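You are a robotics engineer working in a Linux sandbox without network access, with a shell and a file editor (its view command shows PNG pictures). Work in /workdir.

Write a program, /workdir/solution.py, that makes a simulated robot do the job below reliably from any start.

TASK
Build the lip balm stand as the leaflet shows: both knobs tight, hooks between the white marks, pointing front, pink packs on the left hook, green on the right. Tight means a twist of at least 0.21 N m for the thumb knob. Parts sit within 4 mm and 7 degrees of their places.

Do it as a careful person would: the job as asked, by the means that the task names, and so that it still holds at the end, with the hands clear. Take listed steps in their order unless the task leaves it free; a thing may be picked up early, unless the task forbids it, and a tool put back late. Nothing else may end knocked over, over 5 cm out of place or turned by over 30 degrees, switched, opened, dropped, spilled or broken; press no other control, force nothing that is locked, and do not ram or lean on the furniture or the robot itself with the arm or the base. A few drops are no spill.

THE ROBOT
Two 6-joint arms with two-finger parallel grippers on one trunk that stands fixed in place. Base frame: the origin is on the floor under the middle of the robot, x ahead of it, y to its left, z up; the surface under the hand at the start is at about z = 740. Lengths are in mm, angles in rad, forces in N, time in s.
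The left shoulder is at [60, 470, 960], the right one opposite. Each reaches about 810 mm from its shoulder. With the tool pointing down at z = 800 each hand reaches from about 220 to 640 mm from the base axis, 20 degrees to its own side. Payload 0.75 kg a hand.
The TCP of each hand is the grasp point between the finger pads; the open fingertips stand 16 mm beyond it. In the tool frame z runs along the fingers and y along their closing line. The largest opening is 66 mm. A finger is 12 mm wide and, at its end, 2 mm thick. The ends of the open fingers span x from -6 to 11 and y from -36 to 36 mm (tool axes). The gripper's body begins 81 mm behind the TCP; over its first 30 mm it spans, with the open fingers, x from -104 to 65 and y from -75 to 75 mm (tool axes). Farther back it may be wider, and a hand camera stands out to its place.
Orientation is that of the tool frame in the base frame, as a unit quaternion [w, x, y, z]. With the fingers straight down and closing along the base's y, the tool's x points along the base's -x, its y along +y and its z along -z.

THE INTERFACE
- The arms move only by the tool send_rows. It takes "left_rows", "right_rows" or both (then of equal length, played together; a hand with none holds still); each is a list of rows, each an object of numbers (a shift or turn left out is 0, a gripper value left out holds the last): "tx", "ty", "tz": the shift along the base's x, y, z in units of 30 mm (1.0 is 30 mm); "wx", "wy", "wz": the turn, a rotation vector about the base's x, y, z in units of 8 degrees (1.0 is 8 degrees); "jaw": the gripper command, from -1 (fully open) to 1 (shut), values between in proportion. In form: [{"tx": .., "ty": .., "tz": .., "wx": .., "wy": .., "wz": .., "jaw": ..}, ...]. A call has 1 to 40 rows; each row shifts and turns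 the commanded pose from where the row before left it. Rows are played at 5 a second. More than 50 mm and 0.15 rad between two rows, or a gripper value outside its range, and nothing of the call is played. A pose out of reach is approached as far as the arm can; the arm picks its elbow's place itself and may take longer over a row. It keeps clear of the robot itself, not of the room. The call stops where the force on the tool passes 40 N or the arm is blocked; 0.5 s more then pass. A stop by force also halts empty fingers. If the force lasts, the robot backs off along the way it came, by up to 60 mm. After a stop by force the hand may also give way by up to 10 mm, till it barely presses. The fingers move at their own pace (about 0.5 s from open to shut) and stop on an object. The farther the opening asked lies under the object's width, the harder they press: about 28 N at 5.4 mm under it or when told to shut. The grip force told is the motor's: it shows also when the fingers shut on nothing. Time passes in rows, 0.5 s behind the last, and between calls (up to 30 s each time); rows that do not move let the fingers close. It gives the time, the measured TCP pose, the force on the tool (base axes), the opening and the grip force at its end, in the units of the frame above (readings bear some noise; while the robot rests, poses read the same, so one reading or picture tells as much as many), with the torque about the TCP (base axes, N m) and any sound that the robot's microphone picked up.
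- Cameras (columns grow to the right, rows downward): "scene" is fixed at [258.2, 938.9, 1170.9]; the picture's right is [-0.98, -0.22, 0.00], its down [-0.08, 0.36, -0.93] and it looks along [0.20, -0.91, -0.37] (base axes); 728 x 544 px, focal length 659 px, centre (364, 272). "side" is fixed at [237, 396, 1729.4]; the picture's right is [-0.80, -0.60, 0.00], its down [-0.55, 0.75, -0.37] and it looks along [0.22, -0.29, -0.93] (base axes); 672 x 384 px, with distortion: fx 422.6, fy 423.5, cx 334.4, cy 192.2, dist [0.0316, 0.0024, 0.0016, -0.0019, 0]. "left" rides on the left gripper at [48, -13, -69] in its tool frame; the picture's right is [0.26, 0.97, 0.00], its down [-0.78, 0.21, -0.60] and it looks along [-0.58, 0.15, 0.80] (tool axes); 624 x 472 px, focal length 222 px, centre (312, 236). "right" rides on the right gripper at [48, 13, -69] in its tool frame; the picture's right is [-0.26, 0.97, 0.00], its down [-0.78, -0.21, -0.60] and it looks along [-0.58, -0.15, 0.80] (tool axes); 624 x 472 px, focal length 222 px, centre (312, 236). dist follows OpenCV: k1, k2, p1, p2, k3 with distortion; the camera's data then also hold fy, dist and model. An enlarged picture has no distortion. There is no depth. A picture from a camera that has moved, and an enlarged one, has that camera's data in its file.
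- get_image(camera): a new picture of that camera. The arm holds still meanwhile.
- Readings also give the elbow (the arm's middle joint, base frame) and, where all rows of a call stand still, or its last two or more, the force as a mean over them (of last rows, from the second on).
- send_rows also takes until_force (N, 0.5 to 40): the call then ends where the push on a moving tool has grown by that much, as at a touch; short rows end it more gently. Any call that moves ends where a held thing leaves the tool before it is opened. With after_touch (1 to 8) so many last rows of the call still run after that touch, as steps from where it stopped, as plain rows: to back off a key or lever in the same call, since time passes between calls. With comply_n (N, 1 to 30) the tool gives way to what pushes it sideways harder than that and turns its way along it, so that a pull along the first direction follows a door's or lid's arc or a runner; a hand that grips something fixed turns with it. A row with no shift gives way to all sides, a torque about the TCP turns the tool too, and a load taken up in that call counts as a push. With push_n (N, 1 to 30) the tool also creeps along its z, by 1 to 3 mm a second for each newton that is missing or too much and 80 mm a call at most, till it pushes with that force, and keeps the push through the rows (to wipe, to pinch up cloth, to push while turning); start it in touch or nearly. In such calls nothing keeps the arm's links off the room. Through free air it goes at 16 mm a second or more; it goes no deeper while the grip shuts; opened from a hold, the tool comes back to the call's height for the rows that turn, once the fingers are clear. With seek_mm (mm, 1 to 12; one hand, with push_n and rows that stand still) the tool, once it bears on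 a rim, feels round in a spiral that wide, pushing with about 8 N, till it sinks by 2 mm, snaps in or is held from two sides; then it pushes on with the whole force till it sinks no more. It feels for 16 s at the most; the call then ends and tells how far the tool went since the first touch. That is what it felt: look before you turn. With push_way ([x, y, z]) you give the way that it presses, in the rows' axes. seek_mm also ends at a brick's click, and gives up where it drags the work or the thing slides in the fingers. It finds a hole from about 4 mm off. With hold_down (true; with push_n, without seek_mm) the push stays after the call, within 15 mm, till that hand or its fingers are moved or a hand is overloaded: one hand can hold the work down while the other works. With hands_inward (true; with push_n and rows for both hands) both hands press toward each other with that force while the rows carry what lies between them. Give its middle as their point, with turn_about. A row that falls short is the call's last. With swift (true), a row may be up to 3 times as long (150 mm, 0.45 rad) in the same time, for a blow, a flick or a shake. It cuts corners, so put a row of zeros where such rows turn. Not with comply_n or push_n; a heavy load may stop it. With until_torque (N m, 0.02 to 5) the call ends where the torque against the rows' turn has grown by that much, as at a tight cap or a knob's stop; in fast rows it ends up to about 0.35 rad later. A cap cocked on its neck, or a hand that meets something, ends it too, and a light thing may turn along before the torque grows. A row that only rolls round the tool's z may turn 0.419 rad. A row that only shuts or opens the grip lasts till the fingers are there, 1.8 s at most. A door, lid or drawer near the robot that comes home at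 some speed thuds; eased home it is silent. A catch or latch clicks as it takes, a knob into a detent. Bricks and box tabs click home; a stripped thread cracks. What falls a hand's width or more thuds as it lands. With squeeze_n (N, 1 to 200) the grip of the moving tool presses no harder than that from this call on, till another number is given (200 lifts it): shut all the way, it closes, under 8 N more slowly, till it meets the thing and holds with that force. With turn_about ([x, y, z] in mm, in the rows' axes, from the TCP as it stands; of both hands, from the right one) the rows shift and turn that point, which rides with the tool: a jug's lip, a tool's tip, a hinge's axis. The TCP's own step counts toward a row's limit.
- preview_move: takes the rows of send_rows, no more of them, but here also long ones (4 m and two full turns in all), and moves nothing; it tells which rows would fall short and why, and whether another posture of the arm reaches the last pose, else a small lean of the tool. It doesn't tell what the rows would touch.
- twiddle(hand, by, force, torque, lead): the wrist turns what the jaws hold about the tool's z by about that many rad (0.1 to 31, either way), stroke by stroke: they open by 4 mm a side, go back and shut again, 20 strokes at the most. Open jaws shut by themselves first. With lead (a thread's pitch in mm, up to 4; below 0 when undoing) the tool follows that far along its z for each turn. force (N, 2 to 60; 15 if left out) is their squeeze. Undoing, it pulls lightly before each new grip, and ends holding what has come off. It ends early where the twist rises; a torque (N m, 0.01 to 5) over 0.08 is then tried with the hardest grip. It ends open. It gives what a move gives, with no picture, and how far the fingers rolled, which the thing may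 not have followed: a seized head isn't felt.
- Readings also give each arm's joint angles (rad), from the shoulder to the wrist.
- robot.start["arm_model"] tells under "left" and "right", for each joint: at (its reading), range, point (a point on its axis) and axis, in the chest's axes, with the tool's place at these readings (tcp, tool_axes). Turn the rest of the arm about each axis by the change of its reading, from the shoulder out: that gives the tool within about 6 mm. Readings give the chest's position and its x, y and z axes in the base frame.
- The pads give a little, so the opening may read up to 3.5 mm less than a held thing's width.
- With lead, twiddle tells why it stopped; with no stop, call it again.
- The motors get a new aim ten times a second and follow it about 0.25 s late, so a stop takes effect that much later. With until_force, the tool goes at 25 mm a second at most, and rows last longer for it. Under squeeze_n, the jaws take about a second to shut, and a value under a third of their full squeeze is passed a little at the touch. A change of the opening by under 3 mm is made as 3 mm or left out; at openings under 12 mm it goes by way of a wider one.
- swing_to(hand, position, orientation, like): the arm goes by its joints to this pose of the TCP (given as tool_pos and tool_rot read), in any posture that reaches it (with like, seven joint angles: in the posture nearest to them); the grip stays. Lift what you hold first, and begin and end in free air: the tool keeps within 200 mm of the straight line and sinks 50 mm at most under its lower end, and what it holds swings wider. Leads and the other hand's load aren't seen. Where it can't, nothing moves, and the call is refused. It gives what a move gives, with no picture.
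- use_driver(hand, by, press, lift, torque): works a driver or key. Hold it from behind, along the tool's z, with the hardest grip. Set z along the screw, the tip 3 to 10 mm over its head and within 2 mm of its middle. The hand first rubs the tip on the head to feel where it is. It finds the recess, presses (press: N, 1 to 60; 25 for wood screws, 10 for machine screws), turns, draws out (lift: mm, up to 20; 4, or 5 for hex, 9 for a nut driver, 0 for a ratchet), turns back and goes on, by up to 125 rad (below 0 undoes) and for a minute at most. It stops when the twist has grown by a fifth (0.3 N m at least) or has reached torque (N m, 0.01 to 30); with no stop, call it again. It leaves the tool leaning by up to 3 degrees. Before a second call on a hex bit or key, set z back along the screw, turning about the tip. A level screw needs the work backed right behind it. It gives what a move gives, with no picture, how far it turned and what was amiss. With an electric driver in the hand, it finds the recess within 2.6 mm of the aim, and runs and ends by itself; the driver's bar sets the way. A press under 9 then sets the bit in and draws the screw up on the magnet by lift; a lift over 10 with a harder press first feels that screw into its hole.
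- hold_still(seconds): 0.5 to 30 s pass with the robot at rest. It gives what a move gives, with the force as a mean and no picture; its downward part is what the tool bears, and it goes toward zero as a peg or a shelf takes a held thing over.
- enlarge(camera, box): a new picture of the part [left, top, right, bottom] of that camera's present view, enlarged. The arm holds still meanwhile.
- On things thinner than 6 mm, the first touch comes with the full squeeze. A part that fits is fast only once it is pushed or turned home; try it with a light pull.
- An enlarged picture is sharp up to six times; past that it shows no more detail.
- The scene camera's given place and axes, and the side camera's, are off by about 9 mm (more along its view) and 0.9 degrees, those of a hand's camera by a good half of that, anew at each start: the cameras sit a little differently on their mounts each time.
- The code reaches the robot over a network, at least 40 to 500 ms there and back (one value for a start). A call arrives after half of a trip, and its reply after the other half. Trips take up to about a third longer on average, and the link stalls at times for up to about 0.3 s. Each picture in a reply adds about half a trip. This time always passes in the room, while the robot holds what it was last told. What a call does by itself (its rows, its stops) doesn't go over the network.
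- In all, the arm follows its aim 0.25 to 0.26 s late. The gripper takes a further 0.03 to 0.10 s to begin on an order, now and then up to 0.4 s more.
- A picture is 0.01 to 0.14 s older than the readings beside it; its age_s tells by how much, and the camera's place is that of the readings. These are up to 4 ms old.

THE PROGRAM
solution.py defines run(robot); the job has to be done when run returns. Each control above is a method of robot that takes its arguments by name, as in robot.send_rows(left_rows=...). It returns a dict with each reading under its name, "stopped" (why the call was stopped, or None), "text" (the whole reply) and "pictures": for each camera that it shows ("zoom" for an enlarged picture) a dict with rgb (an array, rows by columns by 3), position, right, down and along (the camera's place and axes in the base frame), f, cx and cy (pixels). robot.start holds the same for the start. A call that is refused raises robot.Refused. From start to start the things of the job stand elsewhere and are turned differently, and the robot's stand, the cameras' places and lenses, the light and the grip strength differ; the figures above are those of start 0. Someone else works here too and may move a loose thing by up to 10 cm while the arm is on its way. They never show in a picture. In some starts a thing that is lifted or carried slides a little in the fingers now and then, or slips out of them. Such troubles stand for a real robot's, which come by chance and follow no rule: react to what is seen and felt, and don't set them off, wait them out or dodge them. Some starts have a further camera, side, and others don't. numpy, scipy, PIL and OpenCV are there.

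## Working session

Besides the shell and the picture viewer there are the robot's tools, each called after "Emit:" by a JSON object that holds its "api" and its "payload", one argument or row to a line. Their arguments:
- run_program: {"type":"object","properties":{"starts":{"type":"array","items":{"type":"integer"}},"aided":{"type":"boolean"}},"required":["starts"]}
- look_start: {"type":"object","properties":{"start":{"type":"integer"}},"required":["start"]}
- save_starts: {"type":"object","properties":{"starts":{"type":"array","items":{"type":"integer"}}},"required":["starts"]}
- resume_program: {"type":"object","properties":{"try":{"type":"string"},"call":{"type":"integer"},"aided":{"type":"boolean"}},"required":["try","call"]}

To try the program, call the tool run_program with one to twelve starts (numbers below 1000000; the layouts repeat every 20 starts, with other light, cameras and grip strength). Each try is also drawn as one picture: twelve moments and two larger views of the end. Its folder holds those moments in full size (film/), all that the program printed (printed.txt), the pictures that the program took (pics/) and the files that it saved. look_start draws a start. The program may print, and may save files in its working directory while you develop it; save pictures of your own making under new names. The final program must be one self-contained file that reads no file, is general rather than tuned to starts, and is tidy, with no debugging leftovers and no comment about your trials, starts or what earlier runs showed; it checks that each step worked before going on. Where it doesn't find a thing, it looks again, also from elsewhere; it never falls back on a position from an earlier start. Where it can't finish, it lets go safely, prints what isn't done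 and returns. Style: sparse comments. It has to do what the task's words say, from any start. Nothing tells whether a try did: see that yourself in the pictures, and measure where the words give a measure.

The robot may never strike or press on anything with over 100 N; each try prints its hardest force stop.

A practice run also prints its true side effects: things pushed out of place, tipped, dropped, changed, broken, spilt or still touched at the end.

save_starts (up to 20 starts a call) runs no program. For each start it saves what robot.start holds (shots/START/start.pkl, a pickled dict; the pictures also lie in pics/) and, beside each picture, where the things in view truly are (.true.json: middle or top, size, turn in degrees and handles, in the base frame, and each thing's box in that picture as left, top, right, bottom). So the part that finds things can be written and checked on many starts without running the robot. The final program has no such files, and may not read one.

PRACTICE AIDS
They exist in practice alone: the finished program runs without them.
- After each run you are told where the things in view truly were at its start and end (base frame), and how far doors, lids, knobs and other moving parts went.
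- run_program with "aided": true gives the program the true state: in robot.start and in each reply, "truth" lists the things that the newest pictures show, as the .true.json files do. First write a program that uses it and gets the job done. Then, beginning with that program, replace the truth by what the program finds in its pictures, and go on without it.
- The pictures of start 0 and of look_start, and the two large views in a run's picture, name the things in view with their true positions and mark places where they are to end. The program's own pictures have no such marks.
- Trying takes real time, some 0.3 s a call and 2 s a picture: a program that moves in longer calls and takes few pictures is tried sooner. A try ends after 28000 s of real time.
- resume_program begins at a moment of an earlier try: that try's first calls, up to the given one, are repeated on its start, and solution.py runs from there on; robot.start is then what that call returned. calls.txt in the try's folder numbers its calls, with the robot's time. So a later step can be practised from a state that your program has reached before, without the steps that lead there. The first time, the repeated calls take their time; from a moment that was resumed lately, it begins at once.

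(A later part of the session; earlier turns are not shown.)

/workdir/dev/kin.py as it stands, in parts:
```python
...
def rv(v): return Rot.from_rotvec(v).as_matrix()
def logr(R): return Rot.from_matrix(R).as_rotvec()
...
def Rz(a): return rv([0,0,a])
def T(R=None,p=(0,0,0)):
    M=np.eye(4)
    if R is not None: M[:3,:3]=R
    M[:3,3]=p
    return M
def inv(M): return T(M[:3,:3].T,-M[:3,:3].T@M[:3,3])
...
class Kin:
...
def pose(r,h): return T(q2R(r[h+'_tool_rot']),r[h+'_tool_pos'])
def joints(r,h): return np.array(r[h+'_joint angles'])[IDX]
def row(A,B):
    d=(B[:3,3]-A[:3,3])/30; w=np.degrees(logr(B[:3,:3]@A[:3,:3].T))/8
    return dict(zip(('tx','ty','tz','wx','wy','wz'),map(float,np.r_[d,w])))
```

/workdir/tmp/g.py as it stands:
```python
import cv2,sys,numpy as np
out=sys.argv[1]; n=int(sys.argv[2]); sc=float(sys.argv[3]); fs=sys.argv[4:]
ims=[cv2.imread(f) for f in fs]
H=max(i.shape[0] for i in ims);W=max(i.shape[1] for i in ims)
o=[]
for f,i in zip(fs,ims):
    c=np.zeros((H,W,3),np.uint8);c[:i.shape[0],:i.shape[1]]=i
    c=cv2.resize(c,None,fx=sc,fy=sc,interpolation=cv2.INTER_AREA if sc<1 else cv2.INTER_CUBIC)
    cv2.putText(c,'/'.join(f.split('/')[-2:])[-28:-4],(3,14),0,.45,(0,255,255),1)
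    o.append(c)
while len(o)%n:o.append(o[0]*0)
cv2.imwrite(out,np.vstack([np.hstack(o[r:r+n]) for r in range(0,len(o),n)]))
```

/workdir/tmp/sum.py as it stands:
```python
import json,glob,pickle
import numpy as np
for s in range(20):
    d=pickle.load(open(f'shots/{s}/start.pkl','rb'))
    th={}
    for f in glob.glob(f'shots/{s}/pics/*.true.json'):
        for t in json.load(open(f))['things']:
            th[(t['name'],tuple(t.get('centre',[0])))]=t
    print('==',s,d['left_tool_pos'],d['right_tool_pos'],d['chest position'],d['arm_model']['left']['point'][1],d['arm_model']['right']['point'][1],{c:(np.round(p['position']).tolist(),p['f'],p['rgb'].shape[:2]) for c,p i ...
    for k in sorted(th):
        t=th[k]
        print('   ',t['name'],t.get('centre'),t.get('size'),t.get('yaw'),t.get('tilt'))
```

View /workdir/tmp/a.png

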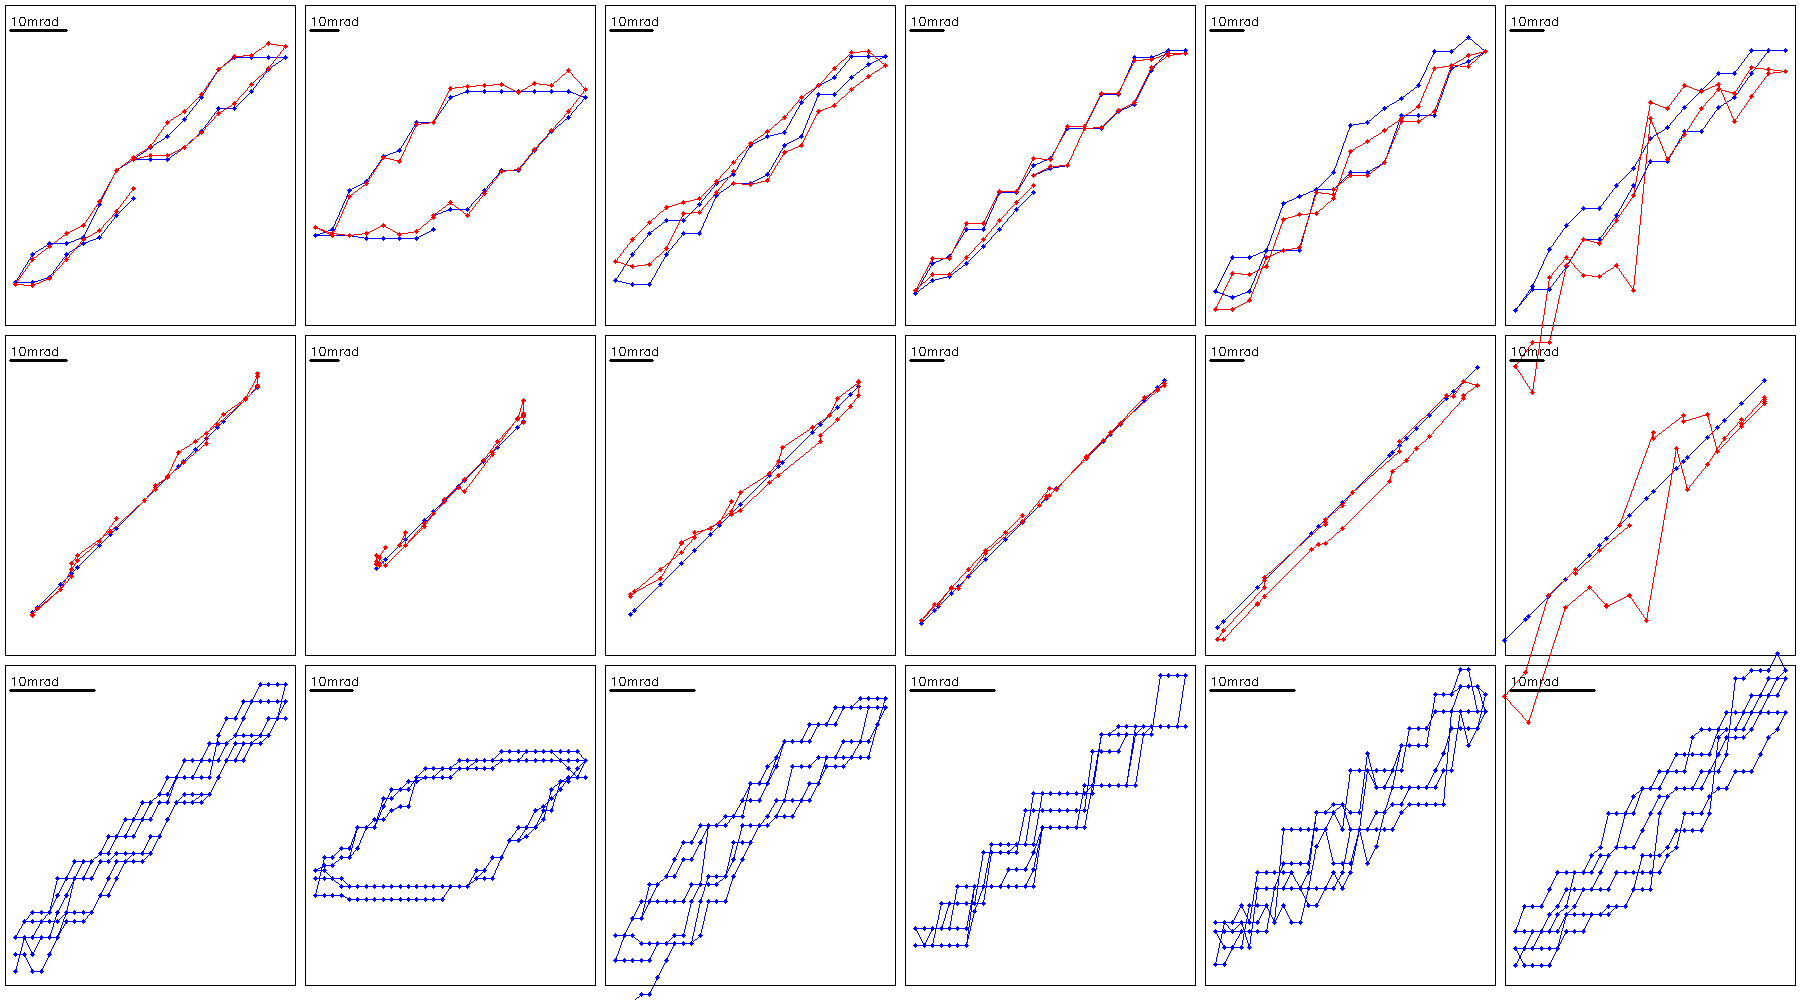

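```bash
cd /workdir; cat > tmp/an5.py <<'E'
import sys; sys.path.insert(0,'dev')
from kin import *
import pickle,cv2
np.set_printoptions(precision=2,suppress=True,linewidth=200)
am,log=pickle.load(open(f'runs/007_start18/log.pkl','rb'))
def cam(p): return T(np.c_[p['right'],p['down'],p['along']],p['position'])
p0=log[0][2]; g0=p0['rgb']; pts=cv2.goodFeaturesToTrack(g0[60:400,150:470],60,.05,8)+np.float32([150,60])
C=cam(p0); d=np.c_[(pts[:,0]-[p0['cx'],p0['cy']])/p0['f'],np.ones(len(pts))]@C[:3,:3].T; W=C[:3,3]+d*((748-C[2,3])/d[:,2:])
R=[]
for l in log:
    c=inv(cam(l[2])); w=W@c[:3,:3].T+c[:3,3]; pr=(w[:,:2]/w[:,2:]*p0['f']+[p0['cx'],p0['cy']]).astype(np.float32)[:,None]
    cur,stt,_=cv2.calcOpticalFlowPyrLK(g0,l[2]['rgb'],pts,pr.copy(),winSize=(31,31),maxLevel=2,flags=cv2.OPTFLOW_USE_INITIAL_FLOW)
    R.append(np.median((cur-pr)[:,0],0)*np.median(w[:,2])/p0['f'])
R=np.array(R)
for j in range(6):
    r=R[32*j:32*j+33]; print(j,'x',r[::2,0],'\n  y',r[::2,1])
# creep of other joints
Q=np.array([joints(l[1],'left') for l in log])*1000
print(Q[100:130].T-Q[100][:,None])
E
python3 tmp/an5.py
cat > dev/arm.py <<'E'
from kin import *
import cv2,pickle
DOWN=np.diag([-1,1,-1.])
def campose(p): return T(Rot.from_matrix(np.c_[p['right'],p['down'],p['along']]).as_matrix(),p['position'])
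def toolrot(z,y):
    z=np.array(z,float)/np.linalg.norm(z); y=np.array(y,float); y=y-z*(y@z); y/=np.linalg.norm(y)
    return np.c_[np.cross(y,z),y,z]
class Arm:
    def __init__(s,robot,h):
        s.r=robot;s.h=h;s.K=Kin(robot.start,h); s.cmd=pose(robot.start,h); s.last=robot.start
        s.X=inv(s.cmd)@campose(robot.start['pictures'][h]) if h in robot.start.get('pictures',{}) else None
    def M(s): return pose(s.last,s.h)
    def q(s): return joints(s.last,s.h)
    def send(s,Ms,jaw=None,**kw):
        rows=[]
        for M in Ms:
            rows.append(row(s.cmd,M)); s.cmd=M
            if jaw is not None: rows[-1]['jaw']=float(jaw)
        for k in range(0,len(rows),40):
            s.last=s.r.send_rows(**{s.h+'_rows':rows[k:k+40]},**kw)
            if s.last['stopped']: print(s.h,'stopped:',s.last['stopped']); break
        return s.last
    def line(s,B,step=30,**kw):
        A=s.cmd; w=logr(B[:3,:3]@A[:3,:3].T); d=B[:3,3]-A[:3,3]
        n=int(max(np.linalg.norm(d)/step,np.linalg.norm(w)/.13)+1)
        return s.send([T(rv(w*t)@A[:3,:3],A[:3,3]+d*t) for t in np.arange(1,n+1)/n],**kw)
    def fine(s,B,n=3,tol=1):
        for i in range(n):
            M=s.M(); e=B[:3,3]-M[:3,3]
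            if np.linalg.norm(e)<tol: break
            s.line(T(rv(logr(B[:3,:3]@M[:3,:3].T))@s.cmd[:3,:3],s.cmd[:3,3]+e))
    def grip(s,w,**kw):
        return s.send([s.cmd]*2,jaw=1-2*w/66,**kw)
PICS=[]
def shot(robot,cam,box=None,tag='',arms=()):
    r=robot.get_image(camera=cam) if box is None else robot.enlarge(camera=cam,box=[int(round(b)) for b in box])
    p=dict(r['pictures'][cam if box is None else 'zoom']); p['cam']=cam;p['tag']=tag;p['truth']=r.get('truth');p['q']={a.h:a.q() for a in arms}
    cv2.imwrite(f'p{len(PICS):03d}_{cam}_{tag}.png',p['rgb'][...,::-1]); PICS.append(p); return p
def proj(p,W):
    c=inv(campose(p)); w=np.atleast_2d(W)@c[:3,:3].T+c[:3,3]; return w[:,:2]/w[:,2:]*p['f']+[p['cx'],p['cy']]
def zoomat(robot,cam,full,W,z,**kw):
    u,v=proj(full,W)[0]; H,Wd=full['rgb'].shape[:2]; a,b=Wd/2/z,H/2/z
    u=np.clip(u,a,Wd-a);v=np.clip(v,b,H-b)
    return shot(robot,cam,[u-a,v-b,u+a,v+b],**kw)
def save(robot): pickle.dump((robot.start,PICS),open('pics.pkl','wb'))
E
cat > solution.py <<'E'
import sys; sys.path.insert(0,'/workdir/dev')
from arm import *
def run(robot):
    L=Arm(robot,'left');R=Arm(robot,'right')
    def view(A,p,Rm,tag,zs):
        A.line(T(Rm,p)); A.send([A.cmd]*2)
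        print(tag,A.M()[:3,3],A.q())
        f=shot(robot,A.h,tag=tag,arms=(L,R))
        for W,z in zs: zoomat(robot,A.h,f,W,z,tag=tag+'z',arms=(L,R))
    F=[549,153,750]
    view(L,[480,160,980],DOWN,'top',[(F,1.7),([383,121,750],1.6),([510,360,750],1.8),([307,350,750],2.2)])
    view(L,[520,220,900],DOWN,'top2',[(F,1.3),([580,250,788],3.5),([597,58,788],4)])
    view(L,[420,180,900],toolrot([1,-.2,-1],[0,1,0]),'obl',[(F,1.5),([383,121,750],1.1)])
    view(L,[330,150,860],DOWN,'bar',[([383,121,750],1.),([367,218,760],4),([383,121,760],3)])
    L.line(T(DOWN,[330,300,950]))
    view(L,[290,310,820],DOWN,'knob',[([309,301,750],3)])
    L.line(T(DOWN,[330,300,950]))
    view(L,[500,330,860],DOWN,'post',[([501,322,750],1.3),([590,314,750],4),([400,330,750],3)])
    L.line(T(DOWN,[400,330,1000]))
    view(R,[450,-120,1000],DOWN,'blk',[([500,-91,768],1.8)])
    view(R,[560,-140,900],toolrot([.4,.3,-1],[0,1,0]),'hook',[([607,-140,787],2.5),([640,-143,787],6)])
    view(R,[600,-230,860],toolrot([0,1,-1],[-1,0,0]),'hookside',[([607,-140,787],2),([645,-143,787],5),([560,-136,787],5)])
    view(R,[440,-230,920],toolrot([0,1,-1],[-1,0,0]),'packside',[([440,-122,801],1.6),([408,-122,801],2.2)])
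    R.line(T(DOWN,[330,-200,1000]))
    view(R,[340,-130,920],toolrot([1,.2,-.9],[0,1,0]),'packfront',[([408,-122,801],2.2),([408,-122,845],4.5)])
    save(robot)
E
```

```text
0 x [-0.02  0.48  0.17  0.17 -0.2  -0.2  -0.05  0.03 -0.02  0.17  0.24  0.35  0.36  0.44  0.17  0.3   0.12] 
  y [-0.04 -0.25 -0.16  0.09  0.33  0.29  0.29  0.1  -0.42 -0.15 -0.51 -0.75 -0.92 -0.83 -0.74 -0.58 -0.56]
1 x [ 0.12  0.05 -0.19 -0.4  -0.77 -0.79 -0.85 -0.81 -0.97 -0.71 -0.49  0.03  0.35  0.27  0.3   0.27  0.21] 
  y [-0.56 -0.49 -0.73 -1.09 -1.11 -1.19 -1.21 -1.26 -1.24 -0.81 -1.04 -0.45 -0.12 -0.18 -0.23 -0.28 -0.13]
2 x [ 0.21  0.09  0.19 -0.01  0.   -0.14 -0.1  -0.1  -0.06  0.03  0.22  0.35  0.37  0.14  0.11  0.13  0.77] 
  y [-0.13 -0.15 -0.67 -0.7  -0.45 -0.56 -0.54 -0.63 -0.33 -0.59 -0.46 -0.31 -0.18 -0.07 -0.18 -0.1  -1.14]
3 x [ 0.77  0.32  0.13  0.2   0.64  0.42  0.36  0.18  0.25  0.1   0.01  0.07 -0.28 -0.22 -0.27  0.07 -0.02] 
  y [-1.14 -0.38 -0.51 -0.78 -1.   -0.64 -0.6  -0.64 -0.46 -0.49 -0.35 -0.43 -0.25 -0.19 -0.3  -0.31 -0.57]
4 x [-0.02  0.05  0.24  0.29  0.25  0.3   0.44  0.19  0.08 -0.01  0.03  0.01  0.03 -0.09 -0.01  0.15  0.09] 
  y [-0.57 -0.33 -0.36 -0.2  -0.25 -0.12 -0.1  -0.28 -0.48 -0.49 -0.54 -0.37 -0.43 -0.81 -0.55 -0.63 -0.63]
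5 x [ 0.09  0.16  0.04  0.07  0.15  0.21  0.03  0.1   0.11 -0.03 -0.21 -0.03 -0.14 -0.11 -0.   -0.12  0.01] 
  y [-0.63 -0.37 -0.79 -0.5  -0.84 -0.86 -0.61 -0.59 -0.42 -0.62 -0.52 -0.36 -0.34 -0.39 -0.37 -0.42 -0.76]
[[  0.   0.   0.   0.   0.   0.   2.   2.   2.   0.   0.   0.   0.   2.   2.   2.   2.   2.   2.   2.   2.   2.   2.   2.   2.   2.   2.   2.   2.   2.]
 [  0.   0.   0.   0.   0.   0.   0.   0.   0.   0.   0.   0.   0.   0.   0.   0.   0.   2.   2.   2.   2.   2.   2.   2.   2.   2.   2.   2.   2.   2.]
 [  0.   0.   0.  -2.   2.   2.   2.   0.   0.   0.   0.   0.   0.   0.   0.   0.   0.   0.   0.   0.   0.   0.   0.   0.   0.   0.   0.   2.   2.   2.]
 [  0.   5.   7.  17.  23.  23.  23.  21.  21.  10.  10.   0.   0.  -9. -11. -19. -19. -30. -30. -38. -40. -49. -45. -44. -40. -35. -30. -24. -19. -16.]
 [  0.  -4.  -4.  -2.  -7.  -4.  -4.  -4.  -4.  -4.  -4.  -4.  -4.  -4.  -4.  -4.  -4.  -4.  -4.  -4.  -4.  -4.  -4.  -4.  -4.  -4.  -4.  -4.  -5.   0.]
 [  0.   0.   0.   0.   4.   4.   4.   4.   4.   4.   4.   5.   5.   2.   0.   2.   2.   4.   4.   5.   5.   2.   2.   2.   2.   2.   2.   2.   2.   2.]]
```

Emit:
{"api": "run_program", "payload": {
  "starts": [18],
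  "aided": true
}}

```text
start 18: the program ran to its end; ended at 51 s after 63 calls; force stops 0; side effects: none; picture: runs/008_start18/film.png
truly, at the start (base frame, mm): stand foot middle [549.0, 153.0, 764.0], turned -85.0 degrees; square post middle [501.0, 322.0, 748.0], turned -95.0 degrees; square post middle [518.0, 401.0, 748.0], turned -96.0 degrees; cross bar middle [383.0, 121.0, 750.0], turned 100.0 degrees; display hook middle [614.0, -56.0, 787.0], turned -95.0 degrees; lip balm pack middle [416.0, -39.0, 801.0], turned -95.0 degrees; lip balm pack middle [473.0, -128.0, 801.0], turned -95.0 degrees; display hook middle [607.0, -140.0, 787.0], turned -95.0 degrees; lip balm pack middle [408.0, -122.0, 801.0], turned -95.0 degrees; lip balm pack middle [481.0, -44.0, 801.0], turned -95.0 degrees; thumb knob middle [309.0, 301.0, 750.0], turned 117.0 degrees; thumb knob middle [305.0, 396.0, 750.0], turned 94.0 degrees; parts block middle [534.0, -91.0, 768.0], turned -95.0 degrees; lotion pump middle [398.0, 484.0, 815.0], turned 0.0 degrees; lotion pump middle [473.0, 484.0, 815.0], turned 0.0 degrees
truly, at the end (base frame, mm): stand foot middle [549.0, 153.0, 764.0], turned -85.0 degrees; square post middle [501.0, 322.0, 748.0], turned -95.0 degrees; square post middle [518.0, 401.0, 748.0], turned -96.0 degrees; cross bar middle [383.0, 121.0, 750.0], turned 100.0 degrees; display hook middle [614.0, -56.0, 787.0], turned -95.0 degrees; lip balm pack middle [416.0, -39.0, 801.0], turned -95.0 degrees; lip balm pack middle [473.0, -128.0, 801.0], turned -95.0 degrees; display hook middle [607.0, -140.0, 787.0], turned -95.0 degrees; lip balm pack middle [408.0, -122.0, 801.0], turned -95.0 degrees; lip balm pack middle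 [481.0, -44.0, 801.0], turned -95.0 degrees; thumb knob middle [309.0, 301.0, 750.0], turned 117.0 degrees; thumb knob middle [305.0, 396.0, 750.0], turned 94.0 degrees; lotion pump middle [398.0, 484.0, 815.0], turned 0.0 degrees; lotion pump middle [473.0, 484.0, 815.0], turned 0.0 degrees; lotion pump middle [548.0, 484.0, 815.0], turned 0.0 degrees; parts block middle [534.0, -91.0, 768.0], turned -95.0 degrees
top [477.  158.7 981.8] [0.641 0.607 0.932 0.002 1.6   0.644]
top2 [518.  221.6 905.9] [0.496 0.634 1.143 0.003 1.358 0.492]
obl [419.  182.8 891.8] [ 0.867  0.22   2.107 -1.255  0.482  1.864]
bar [326.1 152.3 863.3] [0.873 0.346 1.784 0.002 1.002 0.871]
knob [289.8 311.7 827.2] [0.6   0.07  2.365 0.007 0.688 0.592]
post [494.9 329.4 864. ] [0.309 0.471 1.574 0.009 1.093 0.3  ]
blk [ 447.  -119.8 1002.4] [0.733 0.621 0.84  0.005 1.677 0.731]
hook [ 557.9 -139.3  902.9] [0.574 0.613 1.262 0.051 0.798 0.492]
hookside [ 595.9 -228.5  859.8] [ 0.182  0.883  1.044  0.846  1.225 -1.691]
packside [ 437.8 -229.9  913.7] [ 0.251  0.323  1.852  0.941  1.03  -1.848]
packfront [ 339.7 -129.2  928.4] [ 1.168  0.148  2.107 -1.215  0.721  1.998]
```

```bash
cd /workdir/runs/008_start18; ls p0*.png | tr '\n' ' '; python3 ../../tmp/g.py ../../tmp/a.png 3 1 p00[0-8]*.png; python3 ../../tmp/g.py ../../tmp/b.png 3 1 p01[2-9]*.png p020*.png;  python3 ../../tmp/g.py ../../tmp/c.png 3 1 p02[4-9]*.png p03[0-9]*.png
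```

```text
p000_left_top.png p001_left_topz.png p002_left_topz.png p003_left_topz.png p004_left_topz.png p005_left_top2.png p006_left_top2z.png p007_left_top2z.png p008_left_top2z.png p009_left_obl.png p010_left_oblz.png p011_left_oblz.png p012_left_bar.png p013_left_barz.png p014_left_barz.png p015_left_barz.png p016_left_knob.png p017_left_knobz.png p018_left_post.png p019_left_postz.png p020_left_postz.png p021_left_postz.png p022_right_blk.png p023_right_blkz.png p024_right_hook.png p025_right_hookz.png p026_right_hookz.png p027_right_hookside.png p028_right_hooksidez.png p029_right_hooksidez.png p030_right_hooksidez.png p031_right_packside.png p032_right_packsidez.png p033_right_packsidez.png p034_right_packfront.png p035_right_packfrontz.png p036_right_packfrontz.png 
```

View /workdir/tmp/a.png

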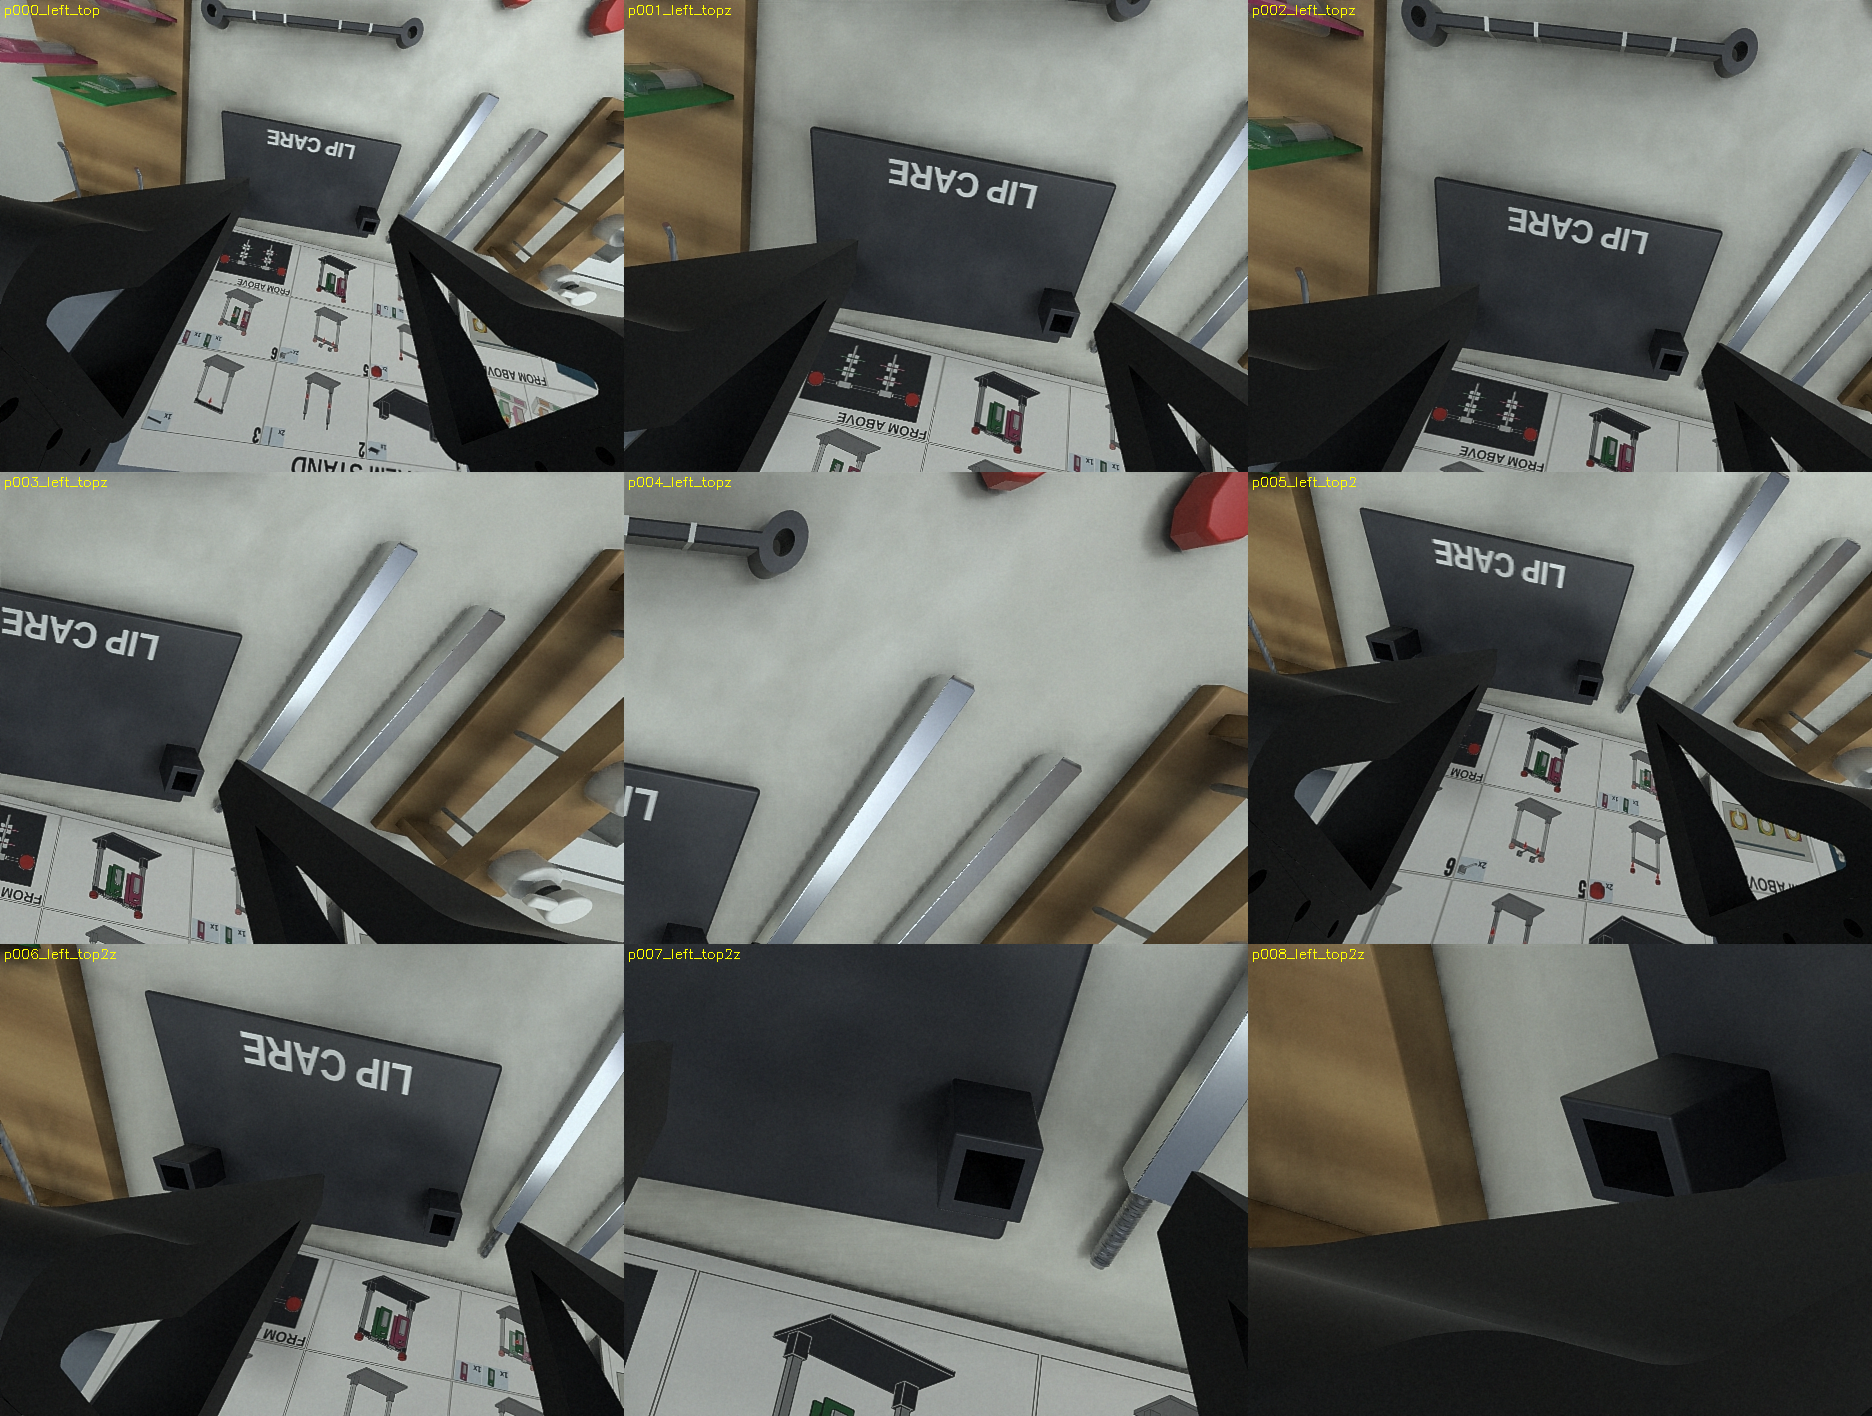

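View /workdir/tmp/c.png

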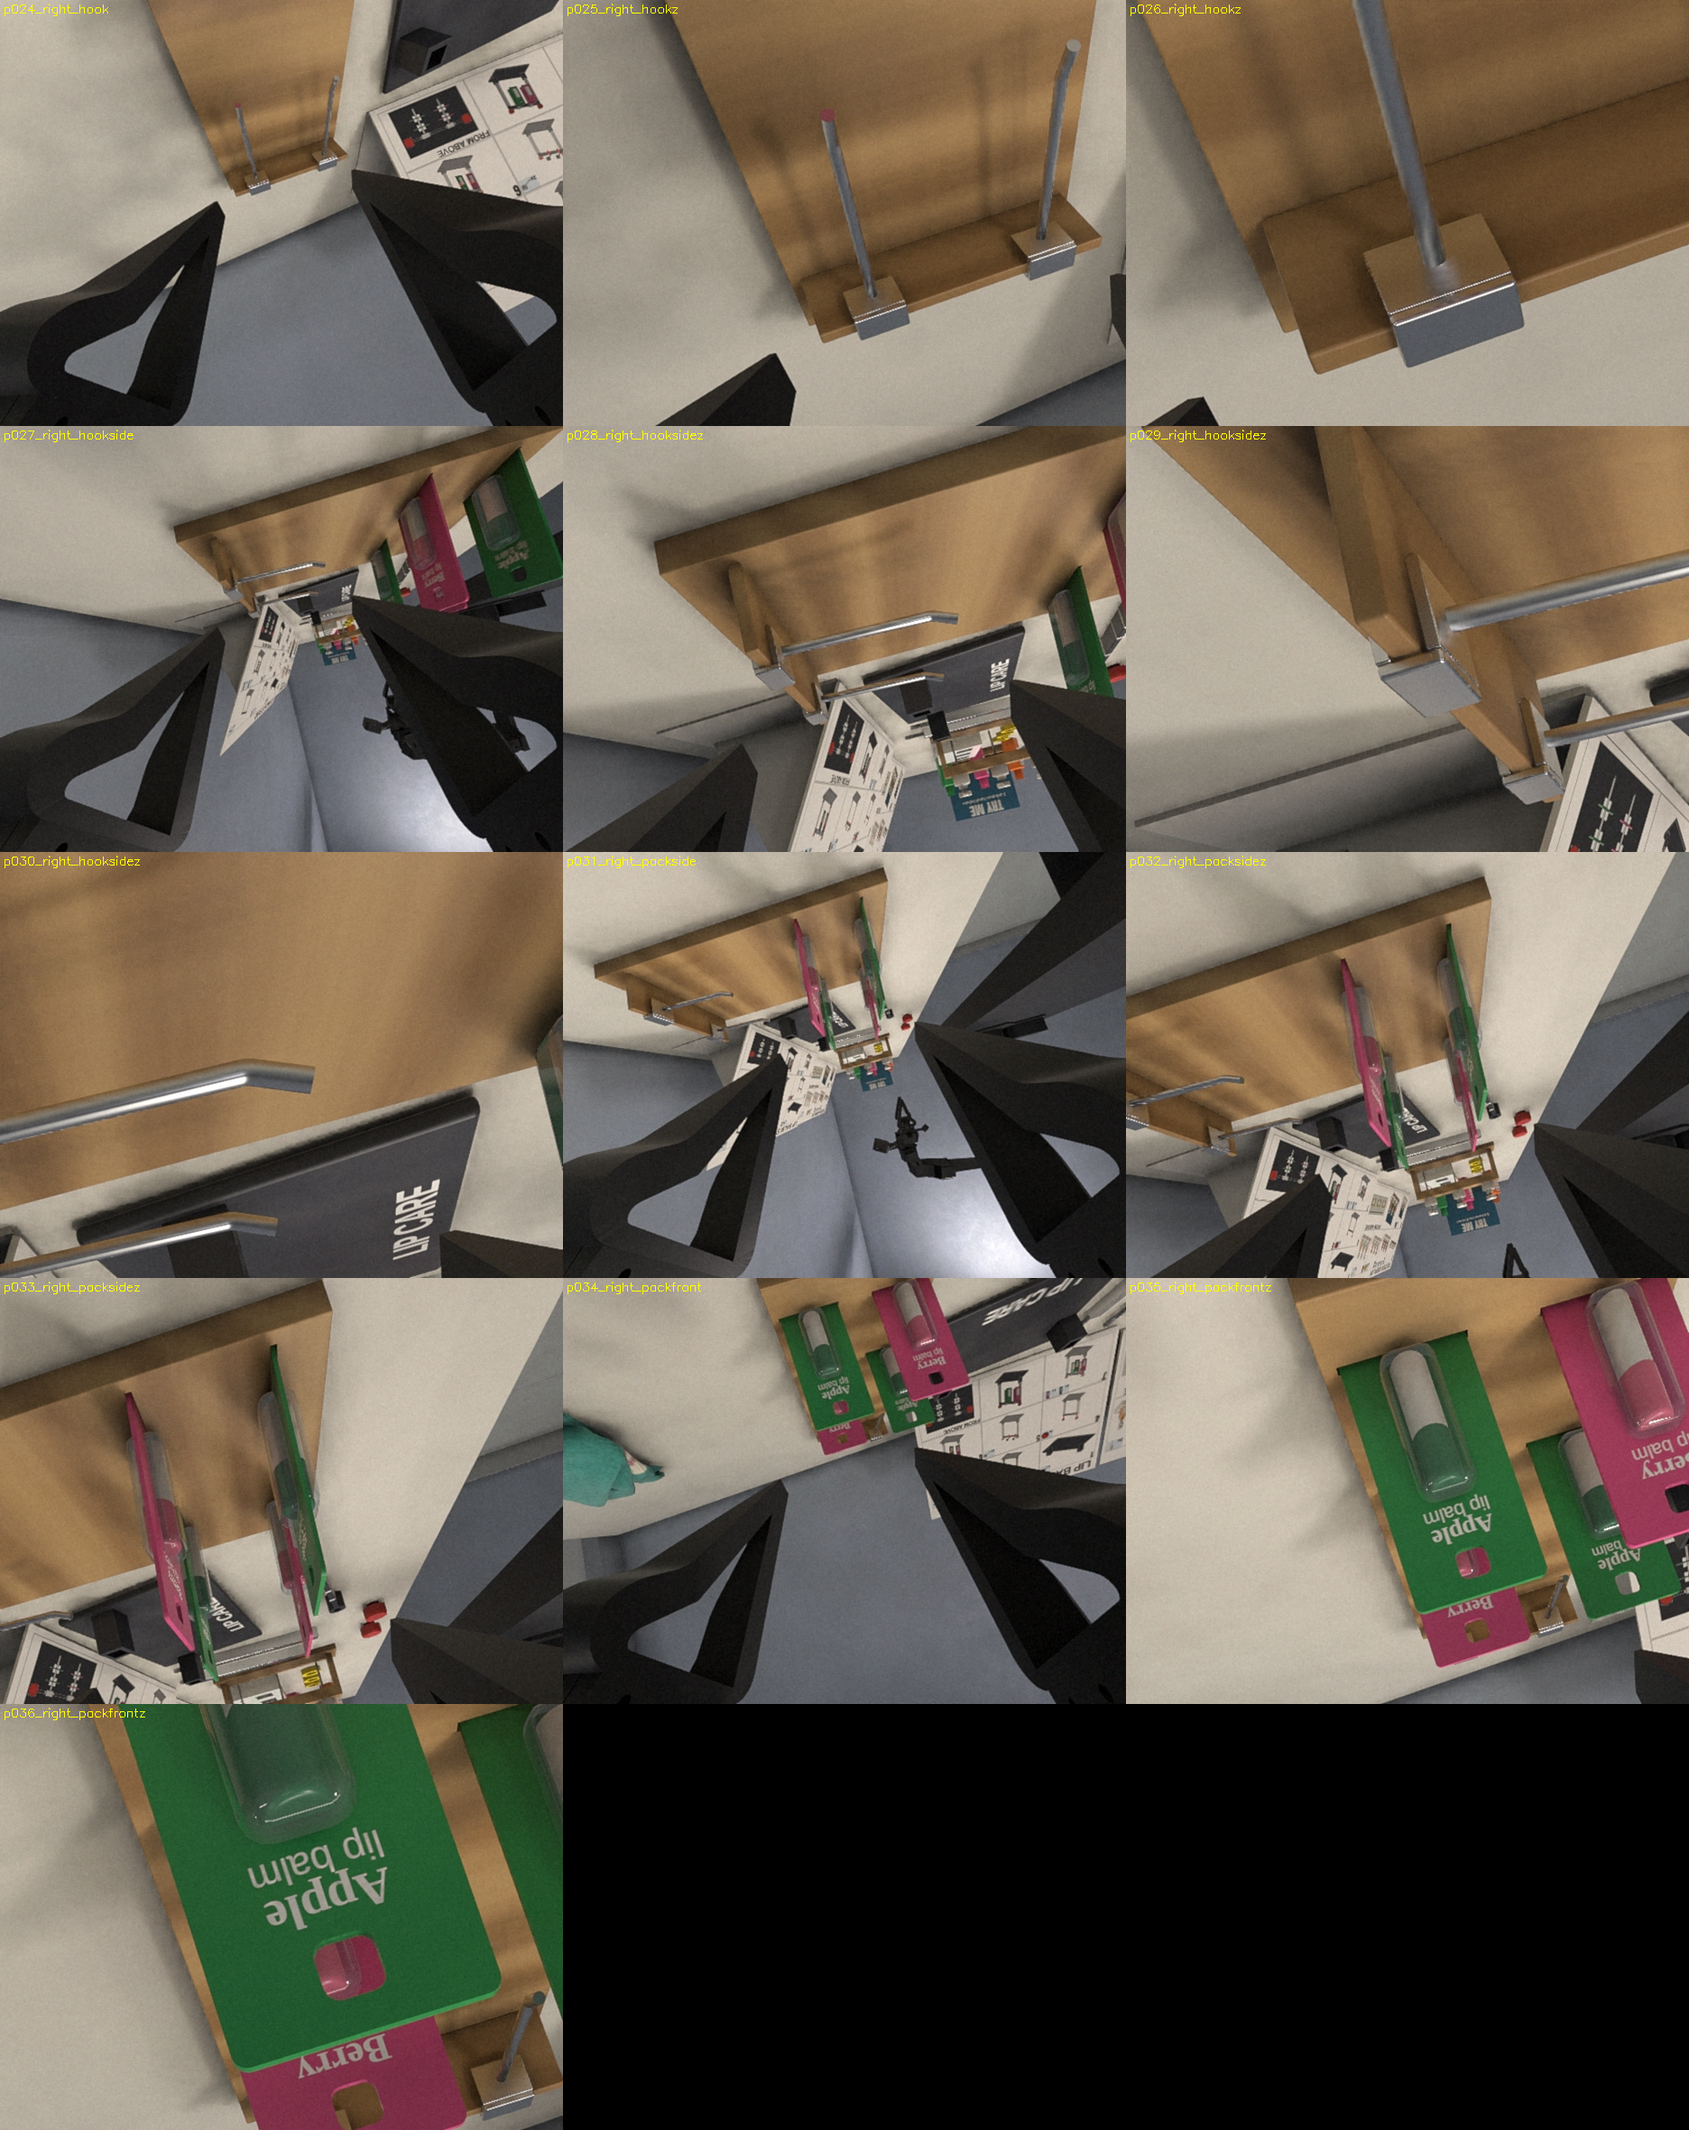

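```bash
cd /workdir
cat > solution.py <<'E'
import sys; sys.path.insert(0,'/workdir/dev')
from arm import *
def tr(r,n): return [t for t in r['truth'] if t['name']==n]
def run(robot):
    L=Arm(robot,'left');R=Arm(robot,'right')
    def st(tag):
        r=robot.hold_still(seconds=.6); L.last=r
        p=shot(robot,'scene',[230,200,530,425],tag=tag)
        print(tag,L.M()[:3,3],'cmd',L.cmd[:3,3].round(1),'w',r['left_width'],r['left_finger_force'],'F',r['left_mean force'],r['left_torque'],[(t['centre'],t['yaw'],t['tilt']) for t in p['truth'] if t['name']=='stand foot'])
    R.line(T(DOWN,[300,-300,1050]))
    f=tr(robot.start,'stand foot')[0]; Rf=Rz(np.radians(f['yaw'])); S=np.array(f['centre'])+Rf@[-98.5,45,0]
    print(S)
    G=T(Rz(np.radians(5))@DOWN,[S[0],S[1],850])
    L.line(G); L.fine(G); st('above'); shot(robot,'left',tag='above')
    G[2,3]=778; L.line(G,step=15); L.fine(G); st('down'); shot(robot,'left',tag='down')
    L.grip(0); st('grip'); shot(robot,'left',tag='grip')
    L.line(T(None,[-40,0,0])@L.cmd,step=8); st('slide')
    c=L.cmd[:3,3]; L.line(T(Rz(-.6)@L.cmd[:3,:3],c)); st('turn')
    L.line(T(None,[0,0,25])@L.cmd,step=8); st('lift')
    L.line(T(None,[0,0,25])@L.cmd,step=8); st('lift2')
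    L.line(T(None,[0,0,-50])@L.cmd,step=8); st('lower')
    L.grip(66); L.line(T(None,[0,0,100])@L.cmd); st('end')
    save(robot)
E
```

```text
(no output)
```

Emit:
{"api": "run_program", "payload": {
  "starts": [18],
  "aided": true
}}

```text
start 18: the program ran to its end; ended at 38 s after 36 calls; force stops 0; side effects: none; picture: runs/009_start18/film.png
truly, at the start (base frame, mm): stand foot middle [549.0, 153.0, 764.0], turned -85.0 degrees; square post middle [501.0, 322.0, 748.0], turned -95.0 degrees; square post middle [518.0, 401.0, 748.0], turned -96.0 degrees; cross bar middle [383.0, 121.0, 750.0], turned 100.0 degrees; display hook middle [614.0, -56.0, 787.0], turned -95.0 degrees; lip balm pack middle [416.0, -39.0, 801.0], turned -95.0 degrees; lip balm pack middle [473.0, -128.0, 801.0], turned -95.0 degrees; display hook middle [607.0, -140.0, 787.0], turned -95.0 degrees; lip balm pack middle [408.0, -122.0, 801.0], turned -95.0 degrees; lip balm pack middle [481.0, -44.0, 801.0], turned -95.0 degrees; thumb knob middle [309.0, 301.0, 750.0], turned 117.0 degrees; thumb knob middle [305.0, 396.0, 750.0], turned 94.0 degrees; parts block middle [534.0, -91.0, 768.0], turned -95.0 degrees; lotion pump middle [398.0, 484.0, 815.0], turned 0.0 degrees; lotion pump middle [473.0, 484.0, 815.0], turned 0.0 degrees
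truly, at the end (base frame, mm): stand foot middle [544.0, 156.0, 764.0], turned -83.0 degrees; square post middle [503.0, 326.0, 748.0], turned -94.0 degrees; square post middle [518.0, 401.0, 748.0], turned -96.0 degrees; cross bar middle [383.0, 121.0, 750.0], turned 100.0 degrees; display hook middle [614.0, -56.0, 787.0], turned -95.0 degrees; lip balm pack middle [416.0, -39.0, 801.0], turned -95.0 degrees; lip balm pack middle [473.0, -128.0, 801.0], turned -95.0 degrees; display hook middle [607.0, -140.0, 787.0], turned -95.0 degrees; lip balm pack middle [408.0, -122.0, 801.0], turned -95.0 degrees; lip balm pack middle [481.0, -44.0, 801.0], turned -95.0 degrees; thumb knob middle [309.0, 301.0, 750.0], turned 117.0 degrees; thumb knob middle [305.0, 396.0, 750.0], turned 94.0 degrees; stand leaflet middle [749.0, 239.0, 873.0], turned -90.0 degrees; lotion pump middle [548.0, 484.0, 815.0], turned 0.0 degrees; lotion pump middle [473.0, 484.0, 815.0], turned 0.0 degrees; pump rack middle [473.0, 490.0, 785.0], turned -90.0 degrees
[585.24392075 255.04718619 764.        ]
above [585.6 254.8 849.5] cmd [588.7 255.1 848.9] w 66.0 0.1 F [-19.48, 7.65, -0.48] [-0.18, -0.19, 0.02] [([549.0, 153.0, 764.0], -85.0, 0)]
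down [585.4 255.4 775.9] cmd [588.2 252.  777.4] w 66.0 0.0 F [6.84, -2.36, 2.13] [0.11, 0.27, 0.01] [([549.0, 153.0, 764.0], -85.0, 0)]
grip [584.9 254.6 775.8] cmd [588.2 252.  777.4] w 25.1 32.9 F [0.22, 0.26, 3.51] [0.09, 0.15, 0.01] [([549.0, 153.0, 764.0], -85.0, 0)]
slide [549.3 259.8 767.9] cmd [548.2 252.  777.4] w 25.4 33.0 F [24.14, -6.82, 0.04] [0.17, 0.03, 0.53] [([538.0, 159.0, 764.0], -80.0, 0)]
turn [543.  262.  767.9] cmd [548.2 252.  777.4] w 28.5 33.1 F [1.85, 2.61, 0.21] [-0.26, 0.0, 0.66] [([539.0, 158.0, 764.0], -81.0, 0)]
left stopped: stopped in row 4 (left hand): the held thing left the tool; the commanded pose is now the measured one
lift [536.7 271.5 774.9] cmd [548.2 252.  802.4] w 0.0 25.1 F [1.74, -0.96, 0.9] [0.14, 0.09, 0.0] [([543.0, 156.0, 764.0], -83.0, 0)]
lift2 [531.8 273.3 783.3] cmd [548.2 252.  827.4] w 0.0 25.5 F [1.4, -0.69, -6.82] [-0.05, -0.25, -0.04] [([543.0, 156.0, 764.0], -83.0, 0)]
lower [537.  271.1 768.1] cmd [548.2 252.  777.4] w 0.0 25.7 F [-15.95, 7.16, 19.45] [-0.07, -0.21, -0.05] [([544.0, 156.0, 764.0], -83.0, 0)]
end [533.8 272.4 833.5] cmd [548.2 252.  877.4] w 65.7 0.2 F [0.66, -0.26, -6.49] [-0.05, -0.29, -0.06] [([544.0, 156.0, 764.0], -83.0, 0)]
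```

```bash
cd /workdir/runs/009_start18; python3 ../../tmp/g.py ../../tmp/a.png 4 .65 p00[0-9]*.png p01[01]*.png
```

```text
(no output)
```

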